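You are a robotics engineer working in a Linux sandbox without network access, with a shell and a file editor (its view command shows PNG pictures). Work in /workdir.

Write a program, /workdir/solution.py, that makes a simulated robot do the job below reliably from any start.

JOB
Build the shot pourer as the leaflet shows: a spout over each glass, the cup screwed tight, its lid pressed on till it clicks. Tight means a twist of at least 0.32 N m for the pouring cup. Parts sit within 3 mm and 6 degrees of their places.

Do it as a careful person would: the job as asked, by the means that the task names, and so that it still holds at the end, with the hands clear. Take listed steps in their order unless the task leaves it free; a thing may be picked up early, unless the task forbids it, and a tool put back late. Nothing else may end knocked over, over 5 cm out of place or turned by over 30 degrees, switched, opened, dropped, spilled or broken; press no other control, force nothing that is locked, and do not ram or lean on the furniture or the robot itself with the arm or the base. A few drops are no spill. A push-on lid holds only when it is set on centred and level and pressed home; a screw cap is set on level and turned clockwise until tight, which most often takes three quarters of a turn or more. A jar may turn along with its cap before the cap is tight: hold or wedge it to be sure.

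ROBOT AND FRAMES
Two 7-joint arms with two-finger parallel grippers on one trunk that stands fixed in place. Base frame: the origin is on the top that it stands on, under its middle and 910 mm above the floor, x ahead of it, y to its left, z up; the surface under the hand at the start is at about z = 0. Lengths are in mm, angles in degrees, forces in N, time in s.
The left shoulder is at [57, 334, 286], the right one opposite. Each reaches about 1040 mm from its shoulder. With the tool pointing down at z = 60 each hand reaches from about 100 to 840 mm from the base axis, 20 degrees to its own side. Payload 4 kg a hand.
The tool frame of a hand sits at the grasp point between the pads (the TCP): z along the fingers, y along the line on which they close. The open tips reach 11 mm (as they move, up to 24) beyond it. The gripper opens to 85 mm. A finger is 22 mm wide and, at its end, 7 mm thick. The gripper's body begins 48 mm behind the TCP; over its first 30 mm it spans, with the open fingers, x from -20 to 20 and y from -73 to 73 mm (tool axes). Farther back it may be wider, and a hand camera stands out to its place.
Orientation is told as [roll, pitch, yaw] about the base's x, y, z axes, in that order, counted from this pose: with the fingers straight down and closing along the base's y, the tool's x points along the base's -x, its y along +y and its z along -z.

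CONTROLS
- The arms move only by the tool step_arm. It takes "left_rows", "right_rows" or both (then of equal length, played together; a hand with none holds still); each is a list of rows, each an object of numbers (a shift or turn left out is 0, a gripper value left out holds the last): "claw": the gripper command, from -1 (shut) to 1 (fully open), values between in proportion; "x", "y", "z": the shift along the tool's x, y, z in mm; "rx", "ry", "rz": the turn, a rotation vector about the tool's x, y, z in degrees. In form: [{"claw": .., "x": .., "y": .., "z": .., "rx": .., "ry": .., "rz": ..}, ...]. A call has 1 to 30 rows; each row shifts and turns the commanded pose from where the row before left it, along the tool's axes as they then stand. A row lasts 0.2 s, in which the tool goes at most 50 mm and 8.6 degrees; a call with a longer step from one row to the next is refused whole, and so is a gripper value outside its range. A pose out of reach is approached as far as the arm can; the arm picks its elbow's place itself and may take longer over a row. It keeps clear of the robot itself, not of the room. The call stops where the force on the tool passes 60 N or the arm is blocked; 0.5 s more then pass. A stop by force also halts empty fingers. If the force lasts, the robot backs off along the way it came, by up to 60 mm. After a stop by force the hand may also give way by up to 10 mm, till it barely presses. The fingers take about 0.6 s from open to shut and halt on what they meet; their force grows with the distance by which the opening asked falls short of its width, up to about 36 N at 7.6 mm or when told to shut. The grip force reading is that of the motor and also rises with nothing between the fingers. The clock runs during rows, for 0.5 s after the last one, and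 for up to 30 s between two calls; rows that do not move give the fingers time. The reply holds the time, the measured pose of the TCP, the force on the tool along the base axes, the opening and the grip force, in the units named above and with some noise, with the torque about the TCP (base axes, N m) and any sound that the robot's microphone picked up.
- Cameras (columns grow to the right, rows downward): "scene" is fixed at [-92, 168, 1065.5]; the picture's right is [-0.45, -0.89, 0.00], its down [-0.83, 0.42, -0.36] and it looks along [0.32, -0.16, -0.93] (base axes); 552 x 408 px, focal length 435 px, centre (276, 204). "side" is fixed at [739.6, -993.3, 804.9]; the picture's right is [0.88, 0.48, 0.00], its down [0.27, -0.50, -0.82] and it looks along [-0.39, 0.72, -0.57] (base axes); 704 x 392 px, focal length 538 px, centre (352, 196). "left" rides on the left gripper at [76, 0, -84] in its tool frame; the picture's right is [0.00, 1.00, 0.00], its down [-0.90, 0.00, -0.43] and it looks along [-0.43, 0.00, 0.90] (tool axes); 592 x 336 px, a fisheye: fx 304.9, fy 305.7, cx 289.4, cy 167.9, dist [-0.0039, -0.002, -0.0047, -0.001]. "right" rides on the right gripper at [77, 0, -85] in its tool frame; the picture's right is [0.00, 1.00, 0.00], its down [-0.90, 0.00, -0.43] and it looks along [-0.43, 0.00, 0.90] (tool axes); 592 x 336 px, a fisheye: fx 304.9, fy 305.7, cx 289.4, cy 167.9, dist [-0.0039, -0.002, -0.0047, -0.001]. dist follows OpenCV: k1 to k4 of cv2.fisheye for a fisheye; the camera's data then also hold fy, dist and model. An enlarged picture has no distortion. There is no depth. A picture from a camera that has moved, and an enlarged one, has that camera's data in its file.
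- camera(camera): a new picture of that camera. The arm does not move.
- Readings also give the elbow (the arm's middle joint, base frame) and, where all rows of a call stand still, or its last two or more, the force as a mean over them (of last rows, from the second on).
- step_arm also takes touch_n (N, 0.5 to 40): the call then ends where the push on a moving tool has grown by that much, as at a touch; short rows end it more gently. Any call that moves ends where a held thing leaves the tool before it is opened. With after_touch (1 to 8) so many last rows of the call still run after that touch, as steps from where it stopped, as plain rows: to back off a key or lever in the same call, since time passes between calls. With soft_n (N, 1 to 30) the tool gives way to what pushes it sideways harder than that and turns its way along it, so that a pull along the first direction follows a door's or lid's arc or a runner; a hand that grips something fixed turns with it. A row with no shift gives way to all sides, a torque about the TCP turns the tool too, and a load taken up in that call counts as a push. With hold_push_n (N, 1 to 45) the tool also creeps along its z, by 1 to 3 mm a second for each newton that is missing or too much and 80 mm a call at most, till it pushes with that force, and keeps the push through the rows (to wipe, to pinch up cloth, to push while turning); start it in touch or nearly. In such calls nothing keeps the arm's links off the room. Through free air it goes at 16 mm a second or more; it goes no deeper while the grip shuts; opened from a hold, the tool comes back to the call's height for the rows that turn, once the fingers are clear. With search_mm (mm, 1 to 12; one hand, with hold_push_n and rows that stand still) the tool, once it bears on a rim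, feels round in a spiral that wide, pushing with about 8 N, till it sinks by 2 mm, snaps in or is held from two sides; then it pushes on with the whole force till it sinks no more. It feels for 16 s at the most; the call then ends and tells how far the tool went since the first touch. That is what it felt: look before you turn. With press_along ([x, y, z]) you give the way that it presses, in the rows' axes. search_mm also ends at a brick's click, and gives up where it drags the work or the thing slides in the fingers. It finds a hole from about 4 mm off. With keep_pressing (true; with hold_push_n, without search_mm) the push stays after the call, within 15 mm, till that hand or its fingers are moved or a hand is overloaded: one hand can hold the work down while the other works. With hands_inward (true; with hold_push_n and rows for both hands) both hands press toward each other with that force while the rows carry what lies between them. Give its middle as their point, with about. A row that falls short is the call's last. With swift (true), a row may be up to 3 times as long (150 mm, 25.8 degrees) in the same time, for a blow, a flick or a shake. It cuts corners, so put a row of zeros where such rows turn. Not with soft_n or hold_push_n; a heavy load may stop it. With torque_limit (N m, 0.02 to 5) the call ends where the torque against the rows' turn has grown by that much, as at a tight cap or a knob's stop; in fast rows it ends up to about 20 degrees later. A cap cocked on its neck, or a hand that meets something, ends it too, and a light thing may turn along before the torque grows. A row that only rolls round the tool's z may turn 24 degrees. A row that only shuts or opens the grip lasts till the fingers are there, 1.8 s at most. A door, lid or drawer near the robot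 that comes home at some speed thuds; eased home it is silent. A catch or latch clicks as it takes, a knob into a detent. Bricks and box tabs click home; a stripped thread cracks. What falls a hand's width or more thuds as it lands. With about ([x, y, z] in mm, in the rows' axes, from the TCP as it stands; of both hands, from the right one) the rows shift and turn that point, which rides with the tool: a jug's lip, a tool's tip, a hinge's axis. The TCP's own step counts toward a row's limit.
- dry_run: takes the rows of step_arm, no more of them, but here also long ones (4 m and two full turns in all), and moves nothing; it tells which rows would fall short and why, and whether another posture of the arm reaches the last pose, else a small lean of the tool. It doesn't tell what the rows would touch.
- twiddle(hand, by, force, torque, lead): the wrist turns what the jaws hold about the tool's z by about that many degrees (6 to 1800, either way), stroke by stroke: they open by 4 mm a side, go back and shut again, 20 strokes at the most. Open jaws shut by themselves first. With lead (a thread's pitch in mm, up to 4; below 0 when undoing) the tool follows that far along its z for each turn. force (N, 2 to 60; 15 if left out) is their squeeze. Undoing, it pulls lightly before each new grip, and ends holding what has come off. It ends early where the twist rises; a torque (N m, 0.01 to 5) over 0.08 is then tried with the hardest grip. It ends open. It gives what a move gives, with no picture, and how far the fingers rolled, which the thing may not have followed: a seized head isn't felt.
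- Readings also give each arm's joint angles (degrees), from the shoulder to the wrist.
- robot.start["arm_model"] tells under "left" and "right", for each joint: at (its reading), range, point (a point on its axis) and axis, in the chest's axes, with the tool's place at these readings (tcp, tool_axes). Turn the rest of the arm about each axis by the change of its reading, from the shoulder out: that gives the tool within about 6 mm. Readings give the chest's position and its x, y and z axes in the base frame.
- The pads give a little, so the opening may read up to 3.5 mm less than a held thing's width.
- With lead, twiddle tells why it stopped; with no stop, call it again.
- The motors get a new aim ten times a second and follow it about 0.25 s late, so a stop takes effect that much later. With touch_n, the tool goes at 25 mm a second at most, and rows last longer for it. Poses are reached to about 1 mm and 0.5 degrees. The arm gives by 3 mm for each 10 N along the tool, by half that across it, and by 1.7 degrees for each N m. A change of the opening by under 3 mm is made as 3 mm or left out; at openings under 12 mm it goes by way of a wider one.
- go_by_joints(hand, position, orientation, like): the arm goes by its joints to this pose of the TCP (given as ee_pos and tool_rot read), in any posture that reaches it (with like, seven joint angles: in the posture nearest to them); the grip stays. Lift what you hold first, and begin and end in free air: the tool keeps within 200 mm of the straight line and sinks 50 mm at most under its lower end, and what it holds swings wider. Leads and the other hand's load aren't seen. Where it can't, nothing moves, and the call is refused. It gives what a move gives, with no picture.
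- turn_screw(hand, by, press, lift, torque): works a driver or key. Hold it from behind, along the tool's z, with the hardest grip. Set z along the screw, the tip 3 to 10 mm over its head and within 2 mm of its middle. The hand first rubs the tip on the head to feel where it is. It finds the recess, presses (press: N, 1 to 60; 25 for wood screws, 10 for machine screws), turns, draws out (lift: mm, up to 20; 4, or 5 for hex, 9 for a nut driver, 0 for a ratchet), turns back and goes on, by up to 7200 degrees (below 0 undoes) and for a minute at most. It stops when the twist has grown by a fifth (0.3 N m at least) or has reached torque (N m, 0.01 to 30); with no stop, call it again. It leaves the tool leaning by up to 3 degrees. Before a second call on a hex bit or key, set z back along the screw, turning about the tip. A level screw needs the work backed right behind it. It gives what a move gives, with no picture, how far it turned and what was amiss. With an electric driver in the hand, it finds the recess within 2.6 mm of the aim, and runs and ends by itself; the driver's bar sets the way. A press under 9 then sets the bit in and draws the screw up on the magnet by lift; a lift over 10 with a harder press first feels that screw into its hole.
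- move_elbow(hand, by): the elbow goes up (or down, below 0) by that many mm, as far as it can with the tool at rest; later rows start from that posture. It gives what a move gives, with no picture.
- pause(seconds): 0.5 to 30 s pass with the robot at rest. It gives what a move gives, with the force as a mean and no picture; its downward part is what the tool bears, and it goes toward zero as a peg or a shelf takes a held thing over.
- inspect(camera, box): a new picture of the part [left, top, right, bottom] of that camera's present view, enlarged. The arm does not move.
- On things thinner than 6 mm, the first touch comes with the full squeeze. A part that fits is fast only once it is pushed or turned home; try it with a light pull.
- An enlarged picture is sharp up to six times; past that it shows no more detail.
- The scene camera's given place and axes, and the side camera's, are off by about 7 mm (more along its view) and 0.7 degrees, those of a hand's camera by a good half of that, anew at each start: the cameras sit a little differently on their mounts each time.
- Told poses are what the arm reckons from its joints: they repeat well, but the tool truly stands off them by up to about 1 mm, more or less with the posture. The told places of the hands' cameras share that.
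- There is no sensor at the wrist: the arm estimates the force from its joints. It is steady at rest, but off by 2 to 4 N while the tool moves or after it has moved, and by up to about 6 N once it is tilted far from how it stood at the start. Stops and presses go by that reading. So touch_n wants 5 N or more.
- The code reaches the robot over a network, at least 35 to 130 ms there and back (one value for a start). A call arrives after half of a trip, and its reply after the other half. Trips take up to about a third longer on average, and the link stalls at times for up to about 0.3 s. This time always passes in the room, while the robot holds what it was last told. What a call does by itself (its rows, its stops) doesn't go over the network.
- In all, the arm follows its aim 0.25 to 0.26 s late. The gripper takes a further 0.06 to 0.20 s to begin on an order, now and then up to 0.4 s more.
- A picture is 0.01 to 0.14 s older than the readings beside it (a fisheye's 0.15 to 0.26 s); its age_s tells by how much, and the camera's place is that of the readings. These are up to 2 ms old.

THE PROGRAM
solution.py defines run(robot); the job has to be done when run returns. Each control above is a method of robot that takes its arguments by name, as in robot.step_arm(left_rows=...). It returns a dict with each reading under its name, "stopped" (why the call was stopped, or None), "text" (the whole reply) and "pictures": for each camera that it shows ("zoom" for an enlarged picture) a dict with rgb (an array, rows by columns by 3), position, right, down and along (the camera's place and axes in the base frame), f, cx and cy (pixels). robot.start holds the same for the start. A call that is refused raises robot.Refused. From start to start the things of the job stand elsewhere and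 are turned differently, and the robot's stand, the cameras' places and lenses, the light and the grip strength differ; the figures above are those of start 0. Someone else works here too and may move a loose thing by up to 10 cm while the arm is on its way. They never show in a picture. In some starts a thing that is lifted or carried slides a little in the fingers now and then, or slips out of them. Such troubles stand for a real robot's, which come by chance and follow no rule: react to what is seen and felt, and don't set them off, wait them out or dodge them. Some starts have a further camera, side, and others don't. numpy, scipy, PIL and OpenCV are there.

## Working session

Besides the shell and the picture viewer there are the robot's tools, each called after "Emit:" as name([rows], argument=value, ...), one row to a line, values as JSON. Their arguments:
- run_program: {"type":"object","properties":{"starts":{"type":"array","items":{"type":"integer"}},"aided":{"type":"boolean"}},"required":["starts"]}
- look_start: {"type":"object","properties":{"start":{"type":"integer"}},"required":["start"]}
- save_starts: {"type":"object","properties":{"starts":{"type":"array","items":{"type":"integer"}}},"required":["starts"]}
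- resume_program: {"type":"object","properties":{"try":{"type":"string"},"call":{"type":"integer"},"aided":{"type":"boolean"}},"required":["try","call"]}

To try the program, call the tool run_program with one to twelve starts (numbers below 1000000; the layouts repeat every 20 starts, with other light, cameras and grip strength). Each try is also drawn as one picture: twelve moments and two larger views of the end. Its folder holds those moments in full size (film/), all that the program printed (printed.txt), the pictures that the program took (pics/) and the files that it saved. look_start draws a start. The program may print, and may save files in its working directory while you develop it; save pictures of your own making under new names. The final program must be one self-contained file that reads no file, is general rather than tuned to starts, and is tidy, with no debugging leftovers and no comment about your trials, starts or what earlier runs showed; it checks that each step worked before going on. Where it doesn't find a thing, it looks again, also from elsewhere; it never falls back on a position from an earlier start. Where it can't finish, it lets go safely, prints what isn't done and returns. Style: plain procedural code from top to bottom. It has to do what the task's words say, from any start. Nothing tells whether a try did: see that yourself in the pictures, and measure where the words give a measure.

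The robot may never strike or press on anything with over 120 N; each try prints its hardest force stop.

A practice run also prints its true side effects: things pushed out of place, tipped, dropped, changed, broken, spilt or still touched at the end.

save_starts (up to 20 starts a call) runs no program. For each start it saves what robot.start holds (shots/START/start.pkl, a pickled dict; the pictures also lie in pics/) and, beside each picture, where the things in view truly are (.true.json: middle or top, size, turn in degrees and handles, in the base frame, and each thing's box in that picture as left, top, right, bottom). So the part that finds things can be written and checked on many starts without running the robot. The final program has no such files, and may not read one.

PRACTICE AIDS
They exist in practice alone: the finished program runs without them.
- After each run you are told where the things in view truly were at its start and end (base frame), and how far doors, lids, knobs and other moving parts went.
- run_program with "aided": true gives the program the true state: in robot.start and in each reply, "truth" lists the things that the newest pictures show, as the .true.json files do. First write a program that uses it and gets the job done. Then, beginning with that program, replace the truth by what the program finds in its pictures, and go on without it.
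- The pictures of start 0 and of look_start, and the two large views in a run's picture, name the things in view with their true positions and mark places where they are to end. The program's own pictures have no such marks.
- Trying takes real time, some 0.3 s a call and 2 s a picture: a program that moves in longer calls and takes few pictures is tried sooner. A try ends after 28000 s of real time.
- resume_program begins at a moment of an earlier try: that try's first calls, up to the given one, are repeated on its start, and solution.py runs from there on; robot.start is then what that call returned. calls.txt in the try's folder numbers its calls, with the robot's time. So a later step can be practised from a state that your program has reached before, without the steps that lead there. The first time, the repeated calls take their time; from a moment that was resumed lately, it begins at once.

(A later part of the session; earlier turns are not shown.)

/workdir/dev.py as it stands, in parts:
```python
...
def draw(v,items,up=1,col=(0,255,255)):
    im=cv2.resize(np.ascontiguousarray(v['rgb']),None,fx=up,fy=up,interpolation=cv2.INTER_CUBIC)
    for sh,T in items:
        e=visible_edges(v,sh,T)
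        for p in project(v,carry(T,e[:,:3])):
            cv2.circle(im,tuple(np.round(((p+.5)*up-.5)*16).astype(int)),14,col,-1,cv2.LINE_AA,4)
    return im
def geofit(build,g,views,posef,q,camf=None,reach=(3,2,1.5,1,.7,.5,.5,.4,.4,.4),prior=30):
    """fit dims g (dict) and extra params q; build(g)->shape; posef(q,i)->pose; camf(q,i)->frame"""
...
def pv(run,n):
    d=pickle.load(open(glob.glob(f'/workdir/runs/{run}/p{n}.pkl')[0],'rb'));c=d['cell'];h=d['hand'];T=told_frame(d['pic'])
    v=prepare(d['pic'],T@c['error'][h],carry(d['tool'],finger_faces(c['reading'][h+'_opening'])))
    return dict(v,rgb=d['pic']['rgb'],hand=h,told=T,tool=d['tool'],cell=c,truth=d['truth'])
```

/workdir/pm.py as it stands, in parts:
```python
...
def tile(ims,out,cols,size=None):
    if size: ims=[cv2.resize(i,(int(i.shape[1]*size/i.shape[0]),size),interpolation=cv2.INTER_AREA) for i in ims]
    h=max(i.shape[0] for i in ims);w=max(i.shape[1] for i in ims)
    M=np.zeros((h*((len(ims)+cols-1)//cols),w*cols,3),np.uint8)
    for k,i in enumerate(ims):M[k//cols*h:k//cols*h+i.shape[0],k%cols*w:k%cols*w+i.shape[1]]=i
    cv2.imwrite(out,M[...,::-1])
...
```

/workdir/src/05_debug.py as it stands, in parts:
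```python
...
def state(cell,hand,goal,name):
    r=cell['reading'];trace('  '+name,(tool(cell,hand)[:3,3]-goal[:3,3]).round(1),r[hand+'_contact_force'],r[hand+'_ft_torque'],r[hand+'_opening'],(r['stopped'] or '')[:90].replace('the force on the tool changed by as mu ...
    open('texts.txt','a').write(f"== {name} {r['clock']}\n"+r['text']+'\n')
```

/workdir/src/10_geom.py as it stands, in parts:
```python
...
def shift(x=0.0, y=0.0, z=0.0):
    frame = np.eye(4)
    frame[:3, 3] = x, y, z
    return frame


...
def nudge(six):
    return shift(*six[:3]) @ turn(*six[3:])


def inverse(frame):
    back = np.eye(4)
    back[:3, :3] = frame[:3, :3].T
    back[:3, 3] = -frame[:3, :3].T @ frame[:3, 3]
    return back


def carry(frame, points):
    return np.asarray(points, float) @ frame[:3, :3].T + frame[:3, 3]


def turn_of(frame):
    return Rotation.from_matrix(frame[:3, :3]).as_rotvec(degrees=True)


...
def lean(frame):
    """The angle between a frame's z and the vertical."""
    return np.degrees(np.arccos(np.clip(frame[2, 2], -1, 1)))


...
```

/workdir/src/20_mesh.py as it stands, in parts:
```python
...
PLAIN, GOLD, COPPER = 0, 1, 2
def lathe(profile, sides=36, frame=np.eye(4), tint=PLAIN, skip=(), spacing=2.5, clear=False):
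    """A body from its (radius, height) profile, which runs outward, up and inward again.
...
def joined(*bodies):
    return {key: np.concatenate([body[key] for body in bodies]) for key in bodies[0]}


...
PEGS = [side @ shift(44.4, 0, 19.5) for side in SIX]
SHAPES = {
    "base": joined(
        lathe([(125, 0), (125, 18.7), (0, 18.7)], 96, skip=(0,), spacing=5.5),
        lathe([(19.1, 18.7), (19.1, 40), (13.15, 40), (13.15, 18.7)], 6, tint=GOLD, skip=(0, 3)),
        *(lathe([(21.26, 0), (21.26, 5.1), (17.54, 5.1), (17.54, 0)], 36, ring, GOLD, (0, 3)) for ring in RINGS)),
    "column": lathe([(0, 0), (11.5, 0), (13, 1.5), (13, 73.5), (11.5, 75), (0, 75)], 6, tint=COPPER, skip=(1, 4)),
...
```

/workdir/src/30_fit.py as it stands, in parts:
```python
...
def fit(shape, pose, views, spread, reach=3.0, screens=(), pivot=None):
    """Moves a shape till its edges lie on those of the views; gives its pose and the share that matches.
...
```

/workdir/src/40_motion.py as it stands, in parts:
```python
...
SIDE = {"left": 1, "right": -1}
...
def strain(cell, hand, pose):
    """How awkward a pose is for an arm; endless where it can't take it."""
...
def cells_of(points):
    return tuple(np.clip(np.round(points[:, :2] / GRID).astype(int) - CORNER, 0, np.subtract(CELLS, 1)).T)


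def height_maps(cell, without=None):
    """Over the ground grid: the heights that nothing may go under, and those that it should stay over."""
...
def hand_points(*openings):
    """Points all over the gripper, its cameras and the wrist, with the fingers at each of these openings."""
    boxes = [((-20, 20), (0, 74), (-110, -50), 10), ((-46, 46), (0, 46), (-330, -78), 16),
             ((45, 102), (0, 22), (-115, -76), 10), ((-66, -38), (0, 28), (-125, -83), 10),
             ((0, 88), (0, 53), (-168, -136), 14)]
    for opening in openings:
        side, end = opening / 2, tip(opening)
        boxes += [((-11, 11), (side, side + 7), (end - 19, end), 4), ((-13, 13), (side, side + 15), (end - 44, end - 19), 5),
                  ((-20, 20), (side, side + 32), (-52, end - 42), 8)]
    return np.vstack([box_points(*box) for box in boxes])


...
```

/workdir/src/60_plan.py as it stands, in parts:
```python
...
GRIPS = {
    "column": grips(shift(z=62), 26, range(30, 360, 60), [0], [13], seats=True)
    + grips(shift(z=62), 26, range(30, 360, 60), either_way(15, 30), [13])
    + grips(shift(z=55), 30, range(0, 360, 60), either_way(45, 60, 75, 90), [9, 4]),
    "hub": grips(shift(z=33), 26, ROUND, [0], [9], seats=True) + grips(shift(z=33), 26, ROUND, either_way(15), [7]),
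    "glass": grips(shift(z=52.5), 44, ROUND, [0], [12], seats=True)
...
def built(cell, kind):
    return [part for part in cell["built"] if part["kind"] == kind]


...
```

```bash
cd /workdir; cut -c1-170 runs/009_start0/trace.txt | grep -v "  line\|plan.* seat"; head -c 2500 runs/009_start0/texts.txt
```

```text
50 p8 cal 8 [339.4   20.31   1.47  30.19   0.94  -0.43 -12.73   0.03  -0.05   0.16   0.67  -3.36  -5.17   0.26   0.44   0.01] 0.43
66 p16 survey [442.  21.] [('hu', 84, 305, 395, 1), ('cu', 70, 430, -195, 0), ('sp', 74, 166, -4, 10), ('sp', 81, 369, -372, 0), ('sp', 84, 176, -155, 0), ('sp', 82, 287,
92 p17  high (0.92, 0.92) e[0.4 0.3 1.7] t0/0
95 p18  close (0.88, 0.94) (0.86, 0.91) e[0.  0.4 1.1] t0/0 e[0.1 0.3 1.4] t0/0
103 p18  grip 25.9 ((0.21527463291543408), (0.24869646609224666))
105 p19  held 0.83 [ 0.4  0.7 -0. ] [-0.4  0.1  0.2] e[ 0.2 -0.   1.3] t0/0
109 p20  held 0.75 [-0.2  0.1  0.4] [ 0.1  0.1 -0.1] e[-0.3 -0.1  1.9] t0/0
109 p20  carrier base 0.94 [ 0.53 -0.08  0.42] [ 0.01 -0.02 -0.02]
115 p20   touch [-0.6 -0.2 16.3] [-0.7, 0.0, 0.5] [-0.11, 0.0, 0.14] 25.9 stopped in row 5 (left hand): TOUCH; the c {'stopped in row 5 (left hand)': "the force on the to
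117 p20   press [-0.5 -0.1 -0.4] [-5.8, 1.4, 11.8] [-0.09, 0.25, 0.28] 25.9  
120 p21  carrier base 0.93 [0.27 0.07 0.13] [ 0.01 -0.01 -0.02]
120 p21  seated column 0.72 [ 0.2  0.1 -0.2] [ 0.2 -0.1  0.1] e[-0.1  0.3  0.9] t0/0
124 p22  high (0.74, 0.99) e[ 0.1  0.2 -0.7] t0/0
128 p23  close (0.78, 0.91) (0.68, 0.97) e[-0.8  1.   0.1] t0/0 e[-0.4  0.4  0.8] t0/0
136 p23  grip 25.5 ((0.932572354903226), (0.3438094435153559))
138 p24  held 0.8 [-0.5  0.7 -1.1] [ 0.1  0.1 -0.2] e[0.3 0.1 1.8] t0/0
143 p25  held 0.78 [-0.1  0.   0.1] [-0.1 -0.3  0. ] e[ 0.  -0.2  1.3] t1/0
143 p25  carrier base 0.95 [0.81 0.43 0.12] [ 0.01  0.   -0.05]
150 p25   touch [-0.1 -0.7 -0.2] [-1.2, 0.2, -1.6] [-0.12, -0.1, 0.12] 25.5 stopped in row 8 (left hand): TOUCH; the c {'stopped in row 8 (left hand)': "the force on the 
152 p25   press [ 0.6 -0.5 -0.6] [-2.9, 0.8, 11.8] [-0.03, 0.03, 0.13] 25.5  
155 p25   again [-0.2  0.3 -6.9]
156 p26  carrier base 0.96 [0.69 0.23 0.17] [ 0.02 -0.   -0.04]
156 p26  seated hub 0.69 [ 0.1 -0.5 -0.8] [-0.4 -0.2  0.8] e[0.4 0.5 1.7] t0/0
163 p27  high (0.88, 0.96) e[0.5 0.3 1.1] t0/0
166 p28  close (0.86, 1.0) (0.85, 0.99) e[0.2 0.2 0.9] t0/0 e[0.2 0.3 0.9] t0/0
173 p28  grip 42.9 ((0.5749608683185417), (0.35387905561903976))
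175 p29  held 0.79 [-1.   0.8  0.1] [-0.5 -0.2 -0. ] e[ 0.3 -0.1  1.5] t0/0
178 p30  held 0.62 [-0.1  0.1 -0. ] [-0.1  0.2 -0. ] e[-0.2 -0.7  1.2] t0/0
178 p30  carrier base 0.77 [ 0.82 -0.23  0.19] [0.02 0.01 0.02]
186 p30   touch [-0.3 -0.3  1.2] [-0.8, 1.1, 0.1] [-0.25, -0.08, 0.15] 42.9 stopped in row 5 (left hand): TOUCH; the c {'stopped in row 5 (left hand)': "the force on the 
188 p30   press [-0.  -0.3  1.2] [-4.1, 2.9, 14.3] [-0.14, -0.02, 0.09] 42.9  
191 p30   again [-0.4  0.3 -6.8]
192 p31  carrier base 0.78 [ 0.92 -0.31  0.08] [0.01 0.01 0.04]
192 p31  seated glass 0.6 [0.2 0.5 0.7] [-0.3  0.2 -0. ] e[0.  0.1 0.4] t0/0
198 p32  high (0.87, 0.96) e[0.4 0.6 1.1] t0/0
202 p33  close (0.89, 0.97) (0.84, 0.97) e[0.2 0.2 1. ] t0/0 e[0.3 0.3 1.2] t0/0
208 p33  grip 43.3 ((0.3284377660441769), (0.2062993015742755))
209 p34  held 0.77 [-0.8  0.7  0.5] [ 0.2  0.  -0. ] e[ 0.1 -0.4  1. ] t0/0
213 p35  held 0.6 [ 0.7  0.1 -0.7] [-0.  -0.6 -0.1] e[0.5 0.2 2. ] t1/0
213 p35  carrier base 0.72 [ 0.34 -0.06  0.44] [ 0.01 -0.01 -0.01]
217 p35   touch [ 1.  -0.2  1.7] [-1.0, 0.6, 0.6] [-0.21, -0.17, 0.04] 43.3 stopped in row 5 (left hand): TOUCH; the c {'stopped in row 5 (left hand)': "the force on the 
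219 p35   press [ 1.  -0.6  1.6] [-2.9, 2.6, 14.7] [-0.01, -0.09, 0.04] 43.3  
222 p35   again [-0.6 -0.1 -7.5]
224 p36  carrier base 0.75 [ 0.38 -0.13  0.23] [ 0.01 -0.   -0.01]
224 p36  seated glass 0.76 [-0.2  0.7  1. ] [-0.4 -0.2 -0. ] e[-0.5  0.1  0.9] t0/0
230 p37  high (0.65, 0.97) e[0.3 0.7 1.2] t0/0
233 p38  close (0.85, 0.99) (0.75, 0.97) e[0.  0.7 0.9] t0/0 e[0.1 0.9 0.6] t0/0
239 p38  grip 43.3 ((1.0230151992023768), (0.341120120273358))
241 p39  held 0.76 [-0.3  0.7  0.3] [ 0.5 -0.3 -0. ] e[-0.2  1.1  1.2] t0/0
247 p40  held 0.64 [-0.2  0.1  0. ] [-0.1  0.1  0. ] e[0.8 1.2 1.3] t0/0
247 p40  carrier base 0.77 [0.51 0.68 0.43] [-0.01 -0.    0.03]
251 p40   touch [ 0.3 -0.7  0.7] [-0.9, 0.7, -0.1] [-0.2, 0.05, 0.09] 43.3 stopped in row 5 (left hand): TOUCH; the c {'stopped in row 5 (left hand)': "the force on the t
252 p40   press [ 0.3 -0.8  0.7] [-3.0, 2.4, 13.1] [-0.04, 0.08, 0.09] 43.3  
255 p40   again [-0.7  1.1 -6.6]
257 p41  carrier base 0.78 [0.18 0.44 0.07] [-0.01 -0.01  0.02]
257 p41  seated glass 0.71 [0.6 0.3 0.9] [ 0.2  0.5 -0. ] e[0.5 1.  0.6] t1/0
263 p42  high (0.77, 0.98) e[0.1 0.2 1.2] t0/0
266 p43  close (0.85, 0.99) (0.74, 0.96) e[0.2 1.  0.7] t0/0 e[-0.   0.4  1.6] t0/0
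272 p43  grip 43.7 ((0.709913615864475), (0.22628034730681992))
274 p44  held 0.82 [-0.6  0.7  0.9] [ 0.1 -0.3  0. ] e[0.1 1.5 1. ] t0/0
280 p45  held 0.59 [-0.3  0.1  0.7] [ 0.1 -2.5  0. ] e[0.  2.  0.8] t2/1
280 p45  carrier base 0.71 [0.05 0.13 0.33] [-0.   -0.02  0.05]
288 p45   touch [-0.1 -0.4  3.7] [-0.7, 0.7, -0.2] [-0.15, -0.02, 0.14] 43.7 stopped in row 4 (left hand): TOUCH; the c {'stopped in row 4 (left hand)': "the force on the
305 p45   search [-2.2  3.2 -0.8] [3.8, -4.0, 6.1] [-0.25, -0.26, 0.02] 43.7  {'the left tool went since the first touch': [-1.9, 3.6, -4.4]}
307 p45   press [-2.2  2.9 -0.9] [2.5, -2.0, 14.7] [0.01, -0.16, 0.02] 43.7  
310 p45   again [-2.8  3.4 -9.6]
311 p46  carrier base 0.79 [-0.06  0.15  0.17] [ 0.   -0.01  0.06]
311 p46  seated glass 0.72 [-1.   0.5  1.2] [-0.8 -0.4  0. ] e[0.3 0.5 1.1] t1/0
317 p47  high (0.78, 0.97) e[0.4 0.1 1. ] t0/0
320 p48  close (0.88, 0.97) (0.75, 0.94) e[0.1 0.9 0.9] t0/0 e[0.1 0.3 1.7] t0/0
326 p48  grip 43.7 ((0.2960223188695821), (0.38126495447820047))
328 p49  held 0.77 [-0.3  0.7  0.6] [-0.2 -0.4  0. ] e[-0.4  1.2  1. ] t0/0
334 p50  held 0.61 [ 0.8  0.2 -0.7] [ 0.1 -0.6 -0.1] e[0.6 0.7 1.8] t1/0
334 p50  carrier base 0.73 [1.13 0.16 0.55] [ 0.    0.02 -0.01]
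343 p50   touch [-0.  -0.1  1.9] [-0.8, 1.5, 0.3] [-0.28, 0.0, 0.11] 43.3 stopped in row 5 (left hand): TOUCH; the c {'stopped in row 5 (left hand)': "the force on the to
345 p50   press [0.3 0.1 1.8] [-3.2, 4.0, 15.0] [-0.24, 0.1, 0.12] 43.3  
348 p50   again [-0.1  0.1 -6.4]
349 p51  carrier base 0.79 [0.84 0.23 0.43] [0.   0.02 0.02]
349 p51  seated glass 0.74 [ 0.  -0.2  0.8] [ 0.2  0.1 -0. ] e[ 0.8 -0.1  0.9] t0/0
364 p52  high (0.76, 0.9) e[-0.7  0.4  0.8] t0/0
368 p53  close (0.84, 0.95) (0.8, 0.95) e[-0.6 -0.   0.6] t0/0 e[-0.6  0.   0.7] t0/0
375 p53  grip 43.7 ((0.7669275467964259), (0.13719155157013188))
377 p54  held 0.7 [-0.4  0.1  0.3] [-1.4 -0.2  1.2] e[-1.4  0.1  1.3] t2/1
381 p55  held 0.6 [-0.2  0.1  0.1] [-0. -0. -0.] e[-0.1 -0.9  1.1] t0/0
381 p55  carrier base 0.68 [ 0.89  1.3  -0.05] [ 0.01 -0.01  0.49]
386 p55   touch [-0.3  0.3  1.1] [0.5, 0.4, 0.8] [-0.19, 0.32, -0.01] 43.7 stopped in row 5 (right hand): TOUCH; the  {'stopped in row 5 (right hand)': "the force on the 
388 p55   press [-0.2  0.4  1. ] [-0.9, -3.0, 13.5] [-0.26, 0.18, 0.13] 43.7  
391 p55   again [ 0.4 -0.7 -6.4]
392 p56  carrier base 0.67 [ 0.   -0.2   0.04] [ 0.   -0.    0.03]
392 p56  seated glass 0.67 [0.6 0.6 0.7] [-0.1  0.5 -0. ] e[ 0.1 -1.1  0.4] t1/0
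402 p57  high (0.77, 0.97) e[-0.2 -0.4  1. ] t0/0
406 p58  close (0.9, 0.99) (0.83, 0.99) e[-0.2 -0.2  0.9] t0/0 e[-0.2 -0.4  1.1] t0/0
412 p58  grip 18.1 ((0.3703655556163316), (0.24793940971215173))
414 p59  held 0.91 [0.2 0.  0.8] [ 0.1  3.1 -0.1] e[0.3 0.8 0.8] t3/0
422 p60  held 0.74 [-0.  -0.   0.1] [ 0.  -0.6  0. ] e[-1.5 -0.4  0.7] t1/2
422 p60  carrier hub 0.62 [-0.34  0.42  0.26] [-0.06  0.01  0.01]
428 p60   touch [ 0.8  0.9 -3.9] [0.7, 1.0, 3.8] [-0.1, 0.09, 0.17] 18.1  
430 p60   press [ 0.8  3.2 -6.2] [-0.3, 3.0, 12.7] [-0.3, 0.17, -0.09] 18.1  
434 p60   again [-0.3 -1.7 -8.1]
435 p61  carrier hub 0.62 [-0.67  0.11  0.26] [-0.38  0.03 -0.57]
435 p61  seated spout 0.65 [-0.3 -0.1 -0.7] [-0.3 -0.1  0.6] e[-0.6  0.1 -0.5] t1/0
442 p61 plan spout left 339 aside [ 165. -141.   37.] lean 0 w 18
448 p62  high (0.81, 0.99) e[0.5 1.2 0.8] t6/0
448 p62 plan spout left 325 aside [ 165. -138.   42.] lean 6 w 18
452 p63  close (0.78, 0.94) (0.78, 1.0) e[ 1.6 -0.4  2.1] t0/0 e[1.  0.5 0.6] t0/0
452 p63 plan spout left 315 aside [ 164. -137.   39.] lean 0 w 18
459 p63  grip 18.1 ((0.3777390566826322), (0.1498620314759007))
461 p64  held 0.89 [-2.5  0.6  1.9] [0.  5.2 0.5] e[-1.2  2.4  1.5] t5/0
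467 p65  held 0.96 [ 0.5  0.1 -0.1] [ 0.2 -2.  -0.2] e[-2.1  0.6  0.3] t2/5
470 p65  aside [346. 280.  10.] 0 tool 3 -2.2 stopped in row 6 (left hand): the force on the tool changed by as much as was asked; the commanded pose now lies on the row'
473 p65 plan spout left 301 aside [346. 280.  39.] lean 0 w 18
476 p66  high (0.83, 0.99) e[0.4 0.8 0.7] t0/0
476 p66 plan spout left 304 aside [348. 281.  39.] lean 0 w 18
480 p67  close (0.03, 0.0) (0.43, 0.99) e[ -3.4 -51.9   0.7] t0/0 e[ -3.7 -52.2  -1.1] t0/0
480 p67 plan spout left 301 aside [348. 281.  37.] lean 0 w 18
486 p67  grip 0.0 ((0.346745317922683), (0.28899418875293564))
== touch 114.8
clock: 114.8
left_ee_pos: [339.8, 20.5, 120.0]
left_tool_rot: [-0.4, -0.1, 120.3]
left_contact_force: [-0.7, 0.0, 0.5]
left_ft_torque: [-0.11, 0.0, 0.14]
left_opening: 25.9
left_gripper_force: 35.6
left_joint angles: [33.4, 30.3, -20.7, 107.3, 15.2, 45.2, -2.6]
left_elbow: [239.0, 218.8, 650.1]
right_ee_pos: [340.1, -479.5, 399.4]
right_tool_rot: [-0.1, 0.0, -89.8]
right_contact_force: [0.1, 1.3, 0.3]
right_ft_torque: [-0.25, 0.03, -0.15]
right_opening: 85.1
right_gripper_force: 0.2
right_joint angles: [-11.4, 0.1, 17.0, 89.5, 0.0, 90.6, 118.6]
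right_elbow: [60.9, -336.0, 707.2]
left joints allow a turn about the tool's z of: [220.0, -250.0]
chest position: [-0.0, 0.1, 285.8]
chest axes: [[1.0, 0.0, 0.0], [0.0, 1.0, 0.0], [0.0, 0.0, 1.0]]
stopped in row 5 (left hand): the force on the tool changed by as much as was asked; the commanded pose now lies on the row's line, as far along as the tool got
== press 116.6
clock: 116.6
left_ee_pos: [339.9, 20.6, 103.3]
left_tool_rot: [-0.3, -0.1, 120.2]
left_contact_force: [-5.8, 1.4, 11.8]
left_mean force: [-3.44, 0.01, 4.31]
left_ft_torque: [-0.09, 0.25, 0.28]
left_opening: 25.9
left_gripper_force: 35.8
left_joint angles: [33.8, 32.0, -20.0, 108.2, 16.0, 42.6, -3.1]
left_elbow: [246.8, 211.9, 644.1]
right_ee_pos: [340.0, -479.5, 399.4]
right_tool_rot: [-0.1, 0.0, -89.8]
right_contact_force: [0.0, 1.5, 0.3]
right_mean force: [0.09, 1.28, 0.35]
right_ft_torque: [-0.28, 0.03, -0.14]
right_opening: 85.1
right_gripper_force: 0.2
right_joint angles: [-11.4, 0.1, 17.0, 89.5, 0.0, 90.6, 118.6]
right_elbow: [60.9, -336.0, 707.2]
left joints allow a turn about the tool's z of: [220.0, -250.0]
chest position: [-0.0, 0.1, 285.8]
chest axes: [[1.0, 0.0, 0.0001], [0.0, 1.0, 0.0], [-0.0001, 0.0, 1.0]]
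== touch 150.3
clock: 150.3
left_ee_pos: [340.6, 20.8, 136.2]
left_tool_rot: [0.4, 0.5, 179.9]
left_contact_force: [-1.2, 0.2, -1.6]
left_ft_torque: [-0.12, -0.1, 0.12]
left_opening: 25.5
left_gripper_force: 35.8
left_joint angles: [61.4, 26.8, 19.0, 107.9, -11.6, 46.6, -36.3]
left_elbow: [157.0, 164.9, 660.1]
right_ee_pos: [340.1, -479.5, 399.4]
right_tool_rot: [-0.2, 0.0, -89.8]
right_contact_force: [0.7, 1.1, 0.8]
right_ft_torque: [-0.28, 0.03, -0.15]
right_opening: 85.1
right_gripper_force: 0.0
right_joint angles: [-11.4, 0.1, 17.0, 89.5, 0.0, 90.6, 118.6]
right_elbow: [60.9, -336.0, 707.2]
left joints allow a turn about the tool's z of: [290.0, -190.0]
chest position: [-0.0, 0.1, 285.8]
chest axes: [[1.0, 0.0, 0.0
```

```bash
cd /workdir && sed -i "s/{k:v for k,v in r.items() if not k.startswith(('left','right','chest')) and k not in('truth','pictures','text','stopped','clock')} or ''/{k:v for k,v in r.items() if not k.startswith(('left','right','chest','stopped')) and k not in('truth','pictures','text','stopped','clock')} or ''/; s/(r\['stopped'\] or '')\[:90\].replace('the force on the tool changed by as much as was asked','TOUCH')/(r['stopped'] or '').split(': ',1)[-1].replace('the force on the tool changed by as much as was asked','TOUCH').split(';')[0]/" src/05_debug.py; sed 's/stopped in row.*TOUCH.*/TOUCH/' runs/009_start2/trace.txt | cut -c1-150 | grep -v "  line\|plan.* seat\| high\|again\| close" | tail -n +12 | grep -v "carrier base"; grep "  line" runs/009_start2/trace.txt | awk '{print $2}' | uniq -c | tr '\n' ' '
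```

```text
135 p24  held 0.78 [-0.2 -0.3 -0.8] [-0.2 -0.2  0.1] e[ 0.7 -1.6 -0.4] t0/0
139 p25  held 0.73 [ 0. -0.  0.] [-0.4 -0.2 -0.3] e[ 0.9 -1.1 -0.4] t1/1
148 p25   touch [ 0.2  0.4 -0. ] [-0.7, -0.2, -1.6] [-0.04, -0.13, -0.01] 25.7 TOUCH
150 p25   press [ 1.  -0.8 -0.7] [-2.9, 1.8, 13.0] [-0.08, 0.07, -0.06] 25.7  
154 p26  seated hub 0.67 [-0.  -1.1 -0.2] [0.  0.1 0.2] e[ 0.3 -1.2  0.4] t0/0
172 p28  grip 43.1 ((0.5294255280627789), (0.16639187103954386))
174 p29  held 0.77 [-1.  -0.2  0.4] [ 0.  -0.6  0. ] e[-0.1 -0.6 -0.5] t1/0
178 p30  held 0.64 [ 0.6  0.  -0.5] [ 0.1 -0.7 -0. ] e[1.1 0.  0.2] t1/1
182 p30   touch [ 0.3 -0.1  1.1] [0.6, -0.3, -1.0] [-0.06, -0.02, 0.06] 43.1 TOUCH
183 p30   press [ 0.5 -0.3  1.1] [-2.8, 2.2, 13.0] [-0.04, 0.05, 0.06] 43.1  
188 p31  seated glass 0.76 [-0.2 -0.9  0.9] [ 0.5 -0.2  0. ] e[ 0.2 -0.7 -0.7] t1/0
205 p33  grip 43.1 ((0.578701002358957), (0.27450683358263683))
206 p34  held 0.83 [-0.6 -0.3  0.8] [ 0.6 -0.4 -0.1] e[ 1.  -1.1 -0.3] t1/0
215 p35  held 0.66 [ 0.7  0.  -0.6] [-0.  -0.7 -0.1] e[-1.  -0.7 -0.2] t1/0
221 p35   touch [-0.3  0.6  1.5] [-0.2, 1.0, -1.6] [-0.17, -0.13, 0.1] 43.1 TOUCH
223 p35   press [-0.6  0.3  1.4] [-2.6, 5.3, 15.1] [-0.1, -0.2, 0.08] 43.1  
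227 p36  seated glass 0.72 [ 0.2 -0.5  0.9] [ 0.1 -0.1  0. ] e[ 0.  -0.6 -0.7] t0/0
244 p38  grip 43.1 ((0.6138881816633478), (0.22367936343916867))
246 p39  held 0.77 [ 0.1 -0.2  0.4] [-0.1 -0.8 -0. ] e[-0.7 -0.9 -0.3] t1/0
251 p40  held 0.57 [ 1.1  0.1 -0.5] [ 0.1 -3.4 -0. ] e[ 0.1 -0.9 -0. ] t4/1
259 p40   touch [-0.2  0.5  4.1] [-0.2, 1.4, -0.9] [-0.19, 0.03, 0.05] 43.1 TOUCH
276 p40   search [ 1.4  2.4 -1. ] [-3.4, -0.9, 8.7] [0.09, -0.08, 0.05] 42.5  {'the left tool went since the first touch': [1.5, 1.9, -5.2]}
278 p40   press [ 1.7  1.7 -0.9] [-4.5, 0.7, 14.2] [0.1, -0.14, 0.09] 42.5  
282 p41  seated glass 0.7 [1.6 0.  1. ] [ 0.2 -0.  -0. ] e[-0.1 -1.1 -0.4] t0/0
299 p43  grip 42.5 ((0.641756304360956), (0.1630266808882244))
301 p44  held 0.8 [-1.4 -0.2  0.3] [-0.  -0.7 -0. ] e[ 0.3 -0.7 -0.6] t1/0
308 p45  held 0.59 [ 1.9  0.1 -1. ] [ 0.2 -2.  -0.1] e[-0.9 -0.   1.2] t2/1
312 p45   touch [-0.1  0.3  2.8] [-3.2, 0.6, -0.8] [-0.08, -0.53, 0.18] 42.5 TOUCH
329 p45   search [-0.7 -1.4  0.7] [-1.4, 3.8, 6.2] [0.11, -0.27, 0.1] 42.5  {'the left tool went since the first touch': [-0.5, -1.3, -2.0]}
331 p45   press [-1.  -1.5  0.6] [-2.8, 5.2, 15.6] [0.16, -0.33, 0.11] 42.5  
335 p46  seated glass 0.49 [ 0.6  0.2 -1.8] [-1.1 -0.7  0. ] e[-0.4  1.2 -3.2] t1/0
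362 p48  grip 42.5 ((0.9622945192494067), (0.03685188298409365))
364 p49  held 0.75 [-0.5 -0.2 -0.2] [ 0.2 -1.   0. ] e[ 1.8 -0.8  1.4] t1/0
367 p50  held 0.66 [-0.1  0.2 -0.1] [ 0.1  0.1 -0. ] e[ 1.7 -0.3  0.6] t0/1
373 p50   touch [-0.4  0.8  2. ] [-0.9, 0.8, 1.3] [-0.05, -0.02, 0.0] 42.5 TOUCH
375 p50   press [-0.4  0.7  2. ] [-2.6, -3.3, 13.3] [-0.11, 0.07, 0.0] 42.5  
379 p51  seated glass 0.75 [0.8 0.5 0.7] [-0.   0.3 -0. ] e[ 0.7 -1.  -0.5] t0/0
395 p53  grip 43.1 ((0.7354415828586083), (0.2820840144631609))
396 p54  held 0.86 [-1.6 -0.4 -0.1] [ 1.6  0.1 -0.1] e[ 1.2 -1.3  0.7] t1/2
405 p55  held 0.6 [-1.8 -0.1  5.5] [ 0.2 -3.1  0.2] e[ 1.2  3.6 -4.4] t3/0
414 p55   touch [ 0.1  0.2 -0.6] [-0.4, 2.0, 3.0] [-0.27, 0.13, -0.05] 43.1 TOUCH
415 p55   press [ 0.1  0.7 -0.7] [-3.8, 1.4, 14.1] [-0.25, 0.17, -0.06] 43.1  
420 p56  seated glass 0.58 [-0.2 -2.2  0.8] [ 3.3  0.3 -0. ] e[ 0.8  4.2 -2.2] t3/12
436 p58  grip 18.0 ((0.4666804107760267), (0.2864253580663811))
438 p59  held 0.94 [-0.8 -0.3  0.1] [-0.2 -0.8  0.2] e[ 1.7 -0.3  0.4] t1/0
442 p60  held 0.78 [-0.2  0.1  0.2] [-0.1 -0.2 -0.2] e[ 2.  -0.9 -0.1] t0/1
442 p60  carrier hub 0.69 [ 0.36 -0.31 -0.39] [ 0.21 -0.04  0.41]
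452 p60   touch [0.6 0.1 0. ] [-2.0, 1.2, 2.0] [-0.18, -0.2, 0.04] 18.0 TOUCH
453 p60   press [ 0.4  2.5 -2.7] [-0.9, 3.8, 12.8] [-0.4, 0.18, 0.01] 18.0  
458 p61  carrier hub 0.7 [ 0.31  1.08 -0.34] [ 0.04 -0.08 -0.29]
458 p61  seated spout 0.74 [-0.7 -1.2 -0.5] [ 0.2 -0.5 -0.4] e[ 2.  -1.2  0.1] t1/4
465 p61 plan spout left 338 aside [160.  52.  44.] lean 2 w 18
471 p62 plan spout left 328 aside [160.  49.  44.] lean 4 w 18
474 p63 plan spout left 334 aside [160.  49.  38.] lean 6 w 18
481 p63  grip 18.0 ((0.9860576116695009), (0.29760304889907907))
483 p64  held 0.87 [-1.  -0.3 -0.7] [0.  2.3 0.4] e[ 0.5 -0.4 -1.3] t9/9
487 p65  held 0.94 [-0.1 -0.   0.2] [-0.2 -0.1 -0. ] e[-0.4  0.4 -0.4] t0/0
490 p65  aside [382. 259.   9.] 0 tool 14 -1.2 stopped in row 6 (left hand): the force on the tool changed by as much as was asked; the commanded pose
493 p65 plan spout left 302 aside [382. 259.  38.] lean 0 w 18
498 p66 plan spout left 304 aside [382. 256.  39.] lean 0 w 18
501 p67 plan spout left 301 aside [383. 257.  38.] lean 0 w 18
507 p67  grip 18.0 ((0.9409435679663509), (0.21376073284276373))
509 p68  held 0.92 [-0.9 -0.2 -0.5] [ 0.1 -1.7  0.7] e[ 0.3 -0.2  0.2] t2/0
513 p69  held 0.93 [-1.4 -0.1  2. ] [ 0.   0.9 -0.2] e[ 1.   1.  -2.7] t1/2
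516 p69  aside [358. 259.   9.] 0 tool 0 -3.1 stopped in row 6 (left hand): the force on the tool changed by as much as was asked; the commanded pose 
519 p69 plan spout left 301 aside [358. 259.  38.] lean 0 w 18
523 p70 plan spout left 304 aside [357. 258.  38.] lean 0 w 18
526 p71 plan spout left 301 aside [357. 258.  38.] lean 0 w 18
532 p71  grip 18.0 ((0.4862334220193015), (0.15039263856641472))
534 p72  held 0.9 [-2.3 -0.2  1.7] [0.1 1.3 0.2] e[ 0.5  0.4 -3. ] t1/0
536 p73  held 0.96 [ 0.1 -0.  -0.3] [0.  0.2 0.1] e[ 0.5  0.6 -2.5] t0/1
539 p73  aside [358. 259.   9.] 0 tool 1 -1.9 stopped in row 6 (left hand): the force on the tool changed by as much as was asked; the commanded pose 
542 p73 plan spout left 301 aside [358. 259.  38.] lean 0 w 18
546 p74 plan spout left 304 aside [356. 258.  38.] lean 0 w 18
549 p75 plan spout left 301 aside [357. 257.  38.] lean 0 w 18
555 p75  grip 18.0 ((0.4922795138931022), (0.21120893900562315))
      3 p20       4 p25       1 p30       3 p35       5 p40       1 p45       3 p50       5 p55       5 p60 
```

```bash
cd /workdir && cat > t1.py <<'E'
from dev import *
v=pv('009_start2',62);cell=v['cell']
maps=height_maps(cell)
hub=built(cell,'hub')[0]['pose'];print(hub[:3,3],lean(hub))
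for p in built(cell,'spout'):print(p['pose'][:3,3])
for g in GRIPS['spout'][:4]:
  for s in PEGS:
    pose=hub@s@g['frame'];pts=hand_points(g['width'],g['open']);P=carry(pose,pts);bad=P[:,2]<maps[0][cells_of(P)]
    print([round(strain(cell,h,pose)) if strain(cell,h,pose)<1e9 else None for h in SIDE],bad.sum(),pts[bad][:2].round(1).tolist(),(maps[0][cells_of(P)]-P[:,2]).max().round(1))
ims=[]
for n in (44,45,46,54,55,56):
    v=pv('009_start2',n);ims.append(v['rgb'])
tile(ims,3,'v/a.png',520) if 0 else None
import inspect as I;print(I.signature(tile))
E
python t1.py; cat pm.py
```

```text
[340.73  18.77  88.6 ] 0.0998127725535276
[342.11  62.51 107.58]
[0, 19] 12 [[-3.7, 9.0, 16.3], [-3.7, 9.0, 20.1]] 8.8
[0, None] 63 [[-11.0, 9.0, 12.5], [-11.0, 9.0, 16.3]] 14.9
[0, 4] 9 [[-3.7, 9.0, 16.3], [-3.7, 9.0, 20.1]] 8.8
[0, 0] 12 [[-3.7, 9.0, 16.3], [-3.7, 9.0, 20.1]] 8.8
[None, 0] 12 [[-7.3, -9.0, 16.3], [-7.3, -9.0, 20.1]] 8.8
[17, 0] 9 [[3.7, 9.0, 16.3], [3.7, 9.0, 20.1]] 8.8
[0, 19] 8 [[-3.7, 9.0, 20.1], [-3.7, 9.0, 23.9]] 5.8
[0, None] 61 [[-11.0, 9.0, 12.5], [-11.0, 9.0, 16.3]] 11.9
[0, 4] 6 [[-3.7, 9.0, 20.1], [-3.7, 9.0, 23.9]] 5.8
[0, 0] 8 [[-3.7, 9.0, 20.1], [-3.7, 9.0, 23.9]] 5.8
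[None, 0] 8 [[-7.3, -9.0, 20.1], [-7.3, -9.0, 23.9]] 5.8
[17, 0] 6 [[3.7, 9.0, 20.1], [3.7, 9.0, 23.9]] 5.8
[0, 4] 12 [[3.7, 9.0, 16.3], [3.7, 9.0, 20.1]] 8.8
[14, 6] 63 [[-11.0, 9.0, 12.5], [-11.0, 9.0, 16.3]] 14.9
[15, 4] 9 [[3.7, 9.0, 16.3], [3.7, 9.0, 20.1]] 8.8
[0, 13] 12 [[3.7, 9.0, 16.3], [3.7, 9.0, 20.1]] 8.8
[3, 17] 12 [[-3.7, 9.0, 16.3], [-3.7, 9.0, 20.1]] 8.8
[0, 0] 9 [[-3.7, 9.0, 16.3], [-3.7, 9.0, 20.1]] 8.8
[0, 4] 8 [[3.7, 9.0, 20.1], [3.7, 9.0, 23.9]] 5.8
[14, 6] 61 [[-11.0, 9.0, 12.5], [-11.0, 9.0, 16.3]] 11.9
[15, 4] 6 [[3.7, 9.0, 20.1], [3.7, 9.0, 23.9]] 5.8
[0, 13] 8 [[3.7, 9.0, 20.1], [3.7, 9.0, 23.9]] 5.8
[3, 17] 8 [[-3.7, 9.0, 20.1], [-3.7, 9.0, 23.9]] 5.8
[0, 0] 6 [[-3.7, 9.0, 20.1], [-3.7, 9.0, 23.9]] 5.8
(ims, out, cols, size=None)
import sys,pickle,numpy as np,cv2
def tile(ims,out,cols,size=None):
    if size: ims=[cv2.resize(i,(int(i.shape[1]*size/i.shape[0]),size),interpolation=cv2.INTER_AREA) for i in ims]
    h=max(i.shape[0] for i in ims);w=max(i.shape[1] for i in ims)
    M=np.zeros((h*((len(ims)+cols-1)//cols),w*cols,3),np.uint8)
    for k,i in enumerate(ims):M[k//cols*h:k//cols*h+i.shape[0],k%cols*w:k%cols*w+i.shape[1]]=i
    cv2.imwrite(out,M[...,::-1])
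if __name__=='__main__':
    ims=[]
    for f in sys.argv[4:]:
        i=np.ascontiguousarray(pickle.load(open(f,'rb'))['pic']['rgb']).copy();cv2.putText(i,f.split('/')[-1][:-4],(3,18),0,0.6,(255,255,0),1);ims.append(i)
    tile(ims,sys.argv[1],int(sys.argv[2]),int(sys.argv[3]))
```

```bash
cd /workdir && sed -i 's/boxes += \[((-11, 11), (side, side + 7), (end - 19, end), 4), ((-13, 13), (side, side + 15)/boxes += [((-11, 11), (side + 4, side + 7), (end - 19, end), 4), ((-13, 13), (side + 4, side + 15)/' src/40_motion.py && python pm.py v/a.png 3 420 runs/009_start2/p{44,45,46,54,55,56}.pkl; python -c "
import cv2;print(cv2.imread('/workdir/v/a.png').shape)"
```

```text
(840, 1260, 3)
```

View /workdir/v/a.png

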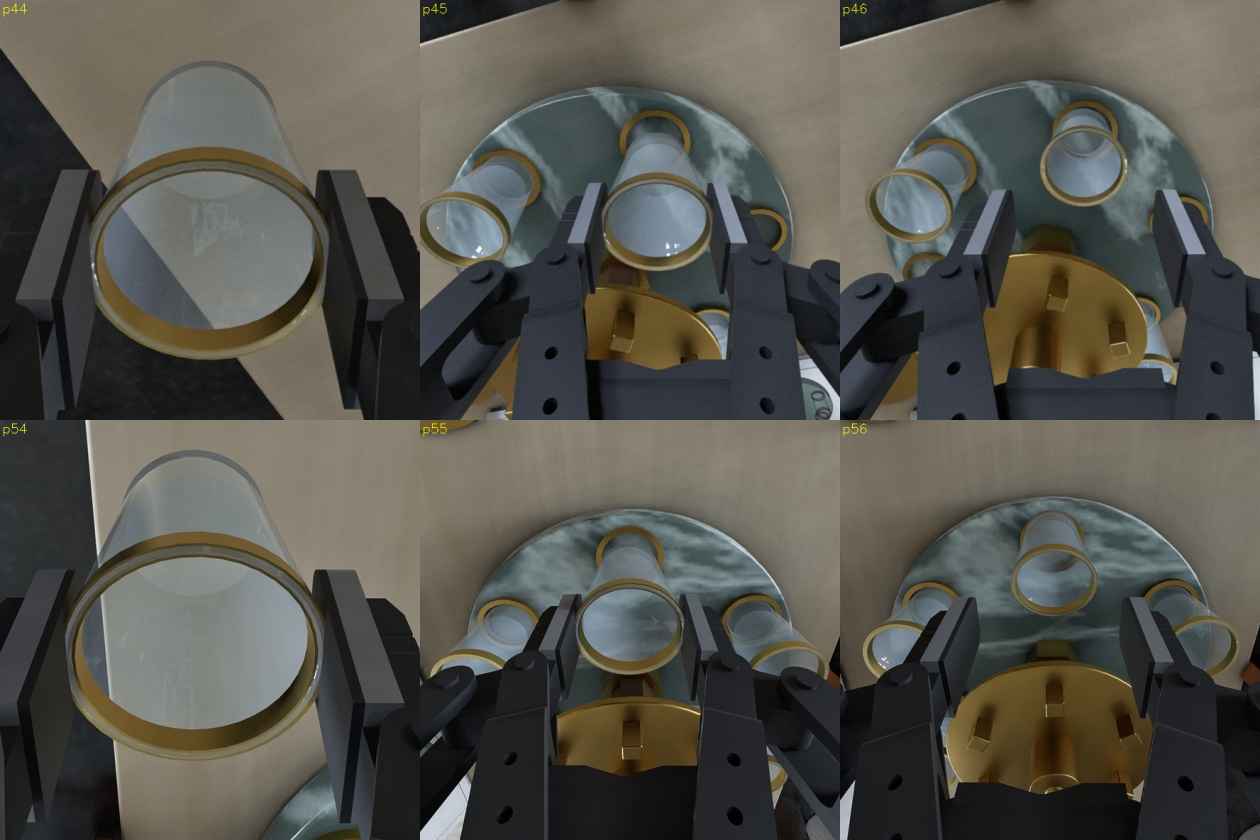

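```bash
cd /workdir && cat > t2.py <<'E'
from dev import *
ims=[]
for run,n in (('009_start2',54),('009_start0',29)):
    v=pv(run,n);c=v['cell'];h=c['held'];P=v['tool']@h['pose']
    pose,s=fit(SHAPES['glass'],P,[v],(2,.7,2,1.5,4,4),3.0,pivot=v['tool']@shift(z=10));print(s,v['rgb'].shape,v['f'])
    im=draw(v,[(SHAPES['glass'],pose)],1);ims+=[im]
tile(ims,'v/a.png',2)
E
python t2.py
```

```text
0.8361246084112357 (592, 592, 3) 969.3
0.7652767218189521 (592, 592, 3) 958.1
```

View /workdir/v/a.png

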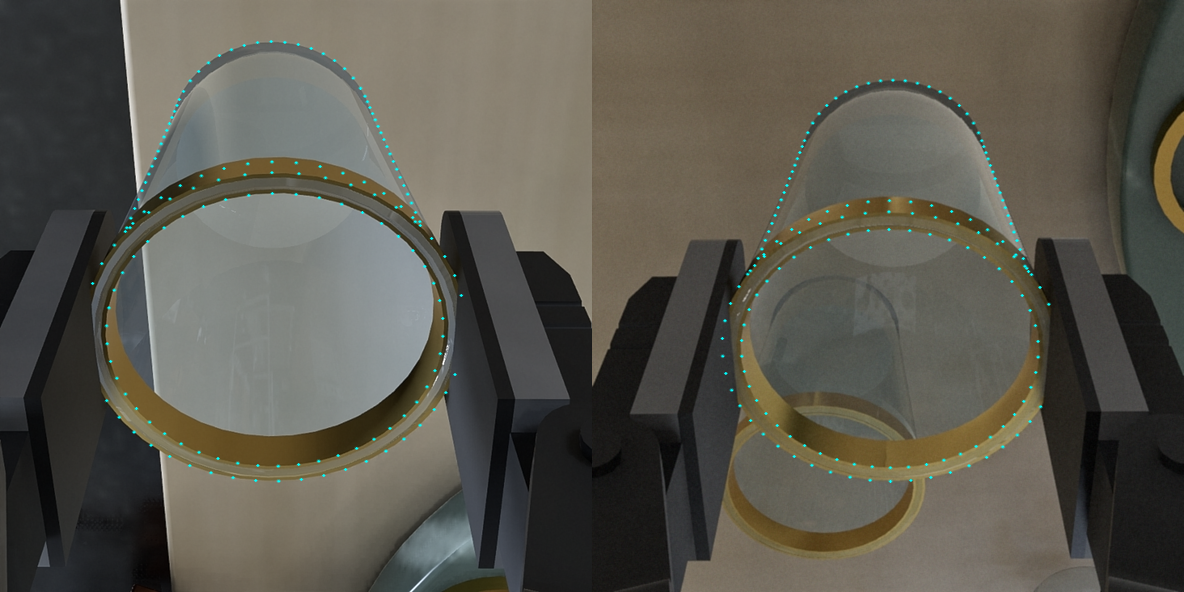

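```bash
cd /workdir && cat > t2.py <<'E'
from dev import *
v=pv('009_start2',54);a=v['rgb']
v2=pv('009_start2',44);b=v2['rgb']
ims=[cv2.resize(np.ascontiguousarray(x),None,fx=4,fy=4,interpolation=cv2.INTER_CUBIC) for x in (a[140:240,220:340],a[405:505,220:340],a[270:370,70:190],a[20:120,220:340],b[185:285,240:360],b[430:530,240:360])]
tile(ims,'v/a.png',3)
print([t for t in v['truth'] if 'glass' in t['name']][0])
E
python t2.py
```

```text
{'name': 'shot glass', 'centre': [199.0, 235.0, 87.0], 'size': [44.0, 43.0, 55.0], 'yaw': 33.0, 'tilt': 2, 'foot_top_z': [59.0, 116.0]}
```

View /workdir/v/a.png

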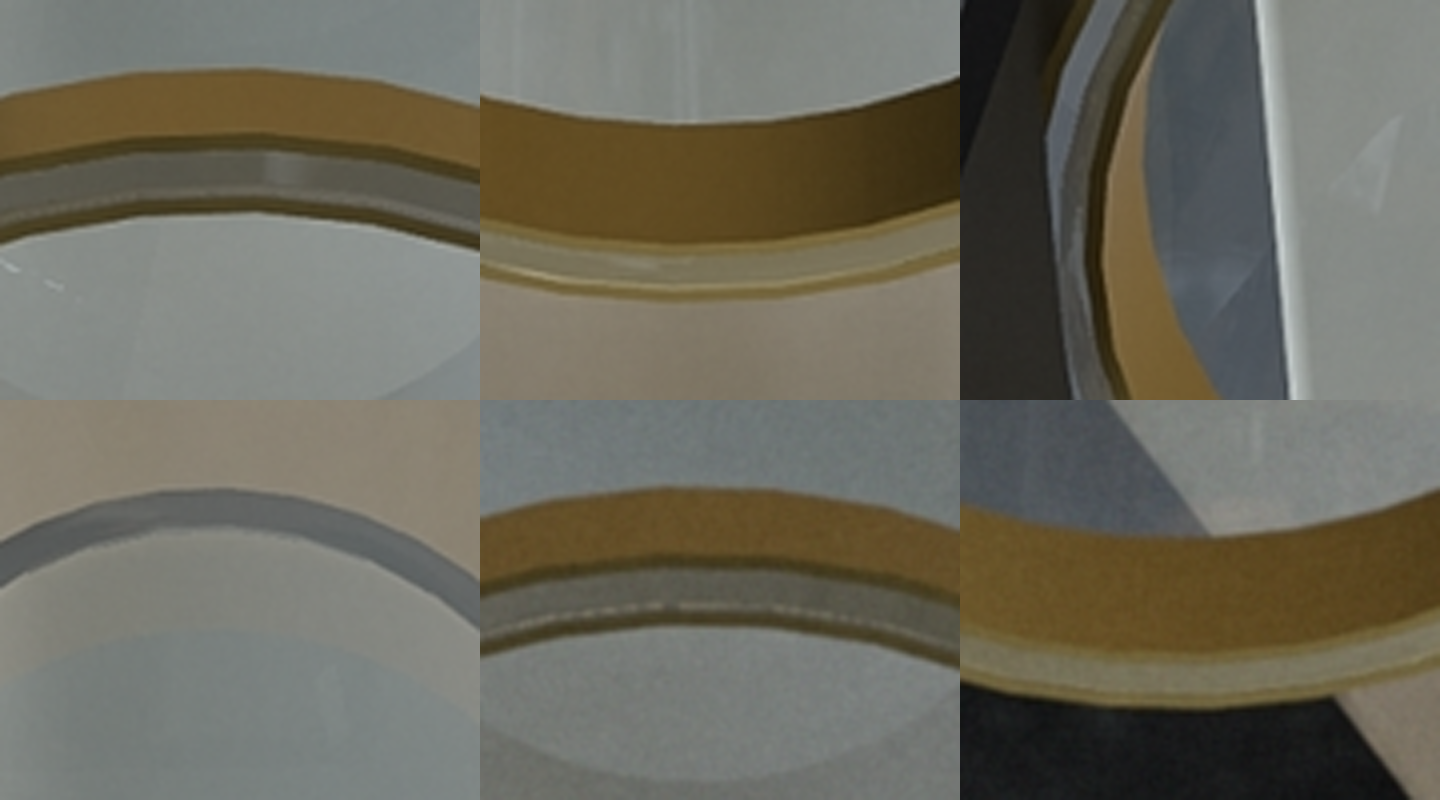

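```bash
cd /workdir && cat > t3.py <<'E'
from dev import *
V=[pv('009_start2',n) for n in (29,34,39,44,49,54)]+[pv('009_start0',n) for n in (29,34,39,44,49,54)]
def build(g):
    return joined(lathe([(g['r1'], g['z1']), (g['r2'], g['z2']), (g['r3'], g['z2']), (g['r4'], g['z1']), (g['r1'], g['z1'])], 48, tint=PLAIN, skip=(4,)),
        lathe([(16.85, 0), (g['rw'], 50)], 48, skip=(1,), clear=True))
g=dict(r1=21.8,z1=50,r2=22,z2=54,r3=19.7,r4=19.4,rw=20.9)
P=[]
for v in V:
    p,s=fit(build(g),v['tool']@v['cell']['held']['pose'],[v],(2,.7,2,1.5,4,4),3.0,pivot=v['tool']@shift(z=10));P.append(p);print(round(s,2),end=' ')
n=len(V)
posef=lambda q,i:P[i]@shift(z=52)@nudge(np.r_[q[5*i:5*i+5],0])@shift(z=-52)
g,q=geofit(build,g,V,posef,np.zeros(5*n),reach=(1,.7,.5,.4,.3,.3,.3),prior=0.9)
for i,v in enumerate(V):
    p,s=fit(build(g),posef(q,i),[v],(2,.7,2,1.5,4,4),3.0,pivot=v['tool']@shift(z=10))
    nom=v['tool']@v['cell']['held']['pose'];d=inverse(v['tool']@shift(z=10))@p@inverse(nom)@v['tool']@shift(z=10)
    print(round(s,2),d[:3,3],turn_of(d))
tile([draw(V[i],[(build(g),posef(q,i))]) for i in (5,6)],'v/a.png',2)
E
python t3.py
```

```text
0.78 0.81 0.78 0.79 0.82 0.84 0.78 0.8 0.77 0.74 0.8 0.68 {'r1': 21.76, 'z1': 49.97, 'r2': 22.01, 'z2': 54.01, 'r3': 19.71, 'r4': 19.41, 'rw': 20.91} [ 0.01  0.01  0.    0.   -0.   -0.    0.01 -0.    0.    0.    0.01 -0.01  0.    0.   -0.  ] rms 0.105
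0.78 [-0.36 -0.22 -1.37] [-0.01 -0.64  0.05]
0.81 [ 0.04 -0.26 -0.8 ] [ 0.62 -0.44 -0.05]
0.77 [ 0.68 -0.21 -1.2 ] [-0.09 -0.7   0.04]
0.79 [-0.71 -0.25 -1.49] [-0.03 -0.64  0.03]
0.83 [-0.72 -0.29 -1.29] [ 0.07 -0.28 -0.04]
0.84 [-1.02 -0.35 -1.82] [ 1.7   0.03 -0.06]
0.78 [-0.36  0.79 -1.7 ] [-0.47 -0.16  0.06]
0.8 [-0.23  0.76 -1.19] [0.19 0.05 0.02]
0.79 [ 0.3   0.73 -1.39] [ 0.47 -0.21  0.02]
0.75 [-0.83  0.71  0.25] [ 0.01 -1.99 -0.02]
0.8 [ 0.27  0.76 -1.09] [-0.15 -0.31  0.02]
0.71 [-0.62  0.22 -0.26] [-1.14 -2.25 -0.17]
```

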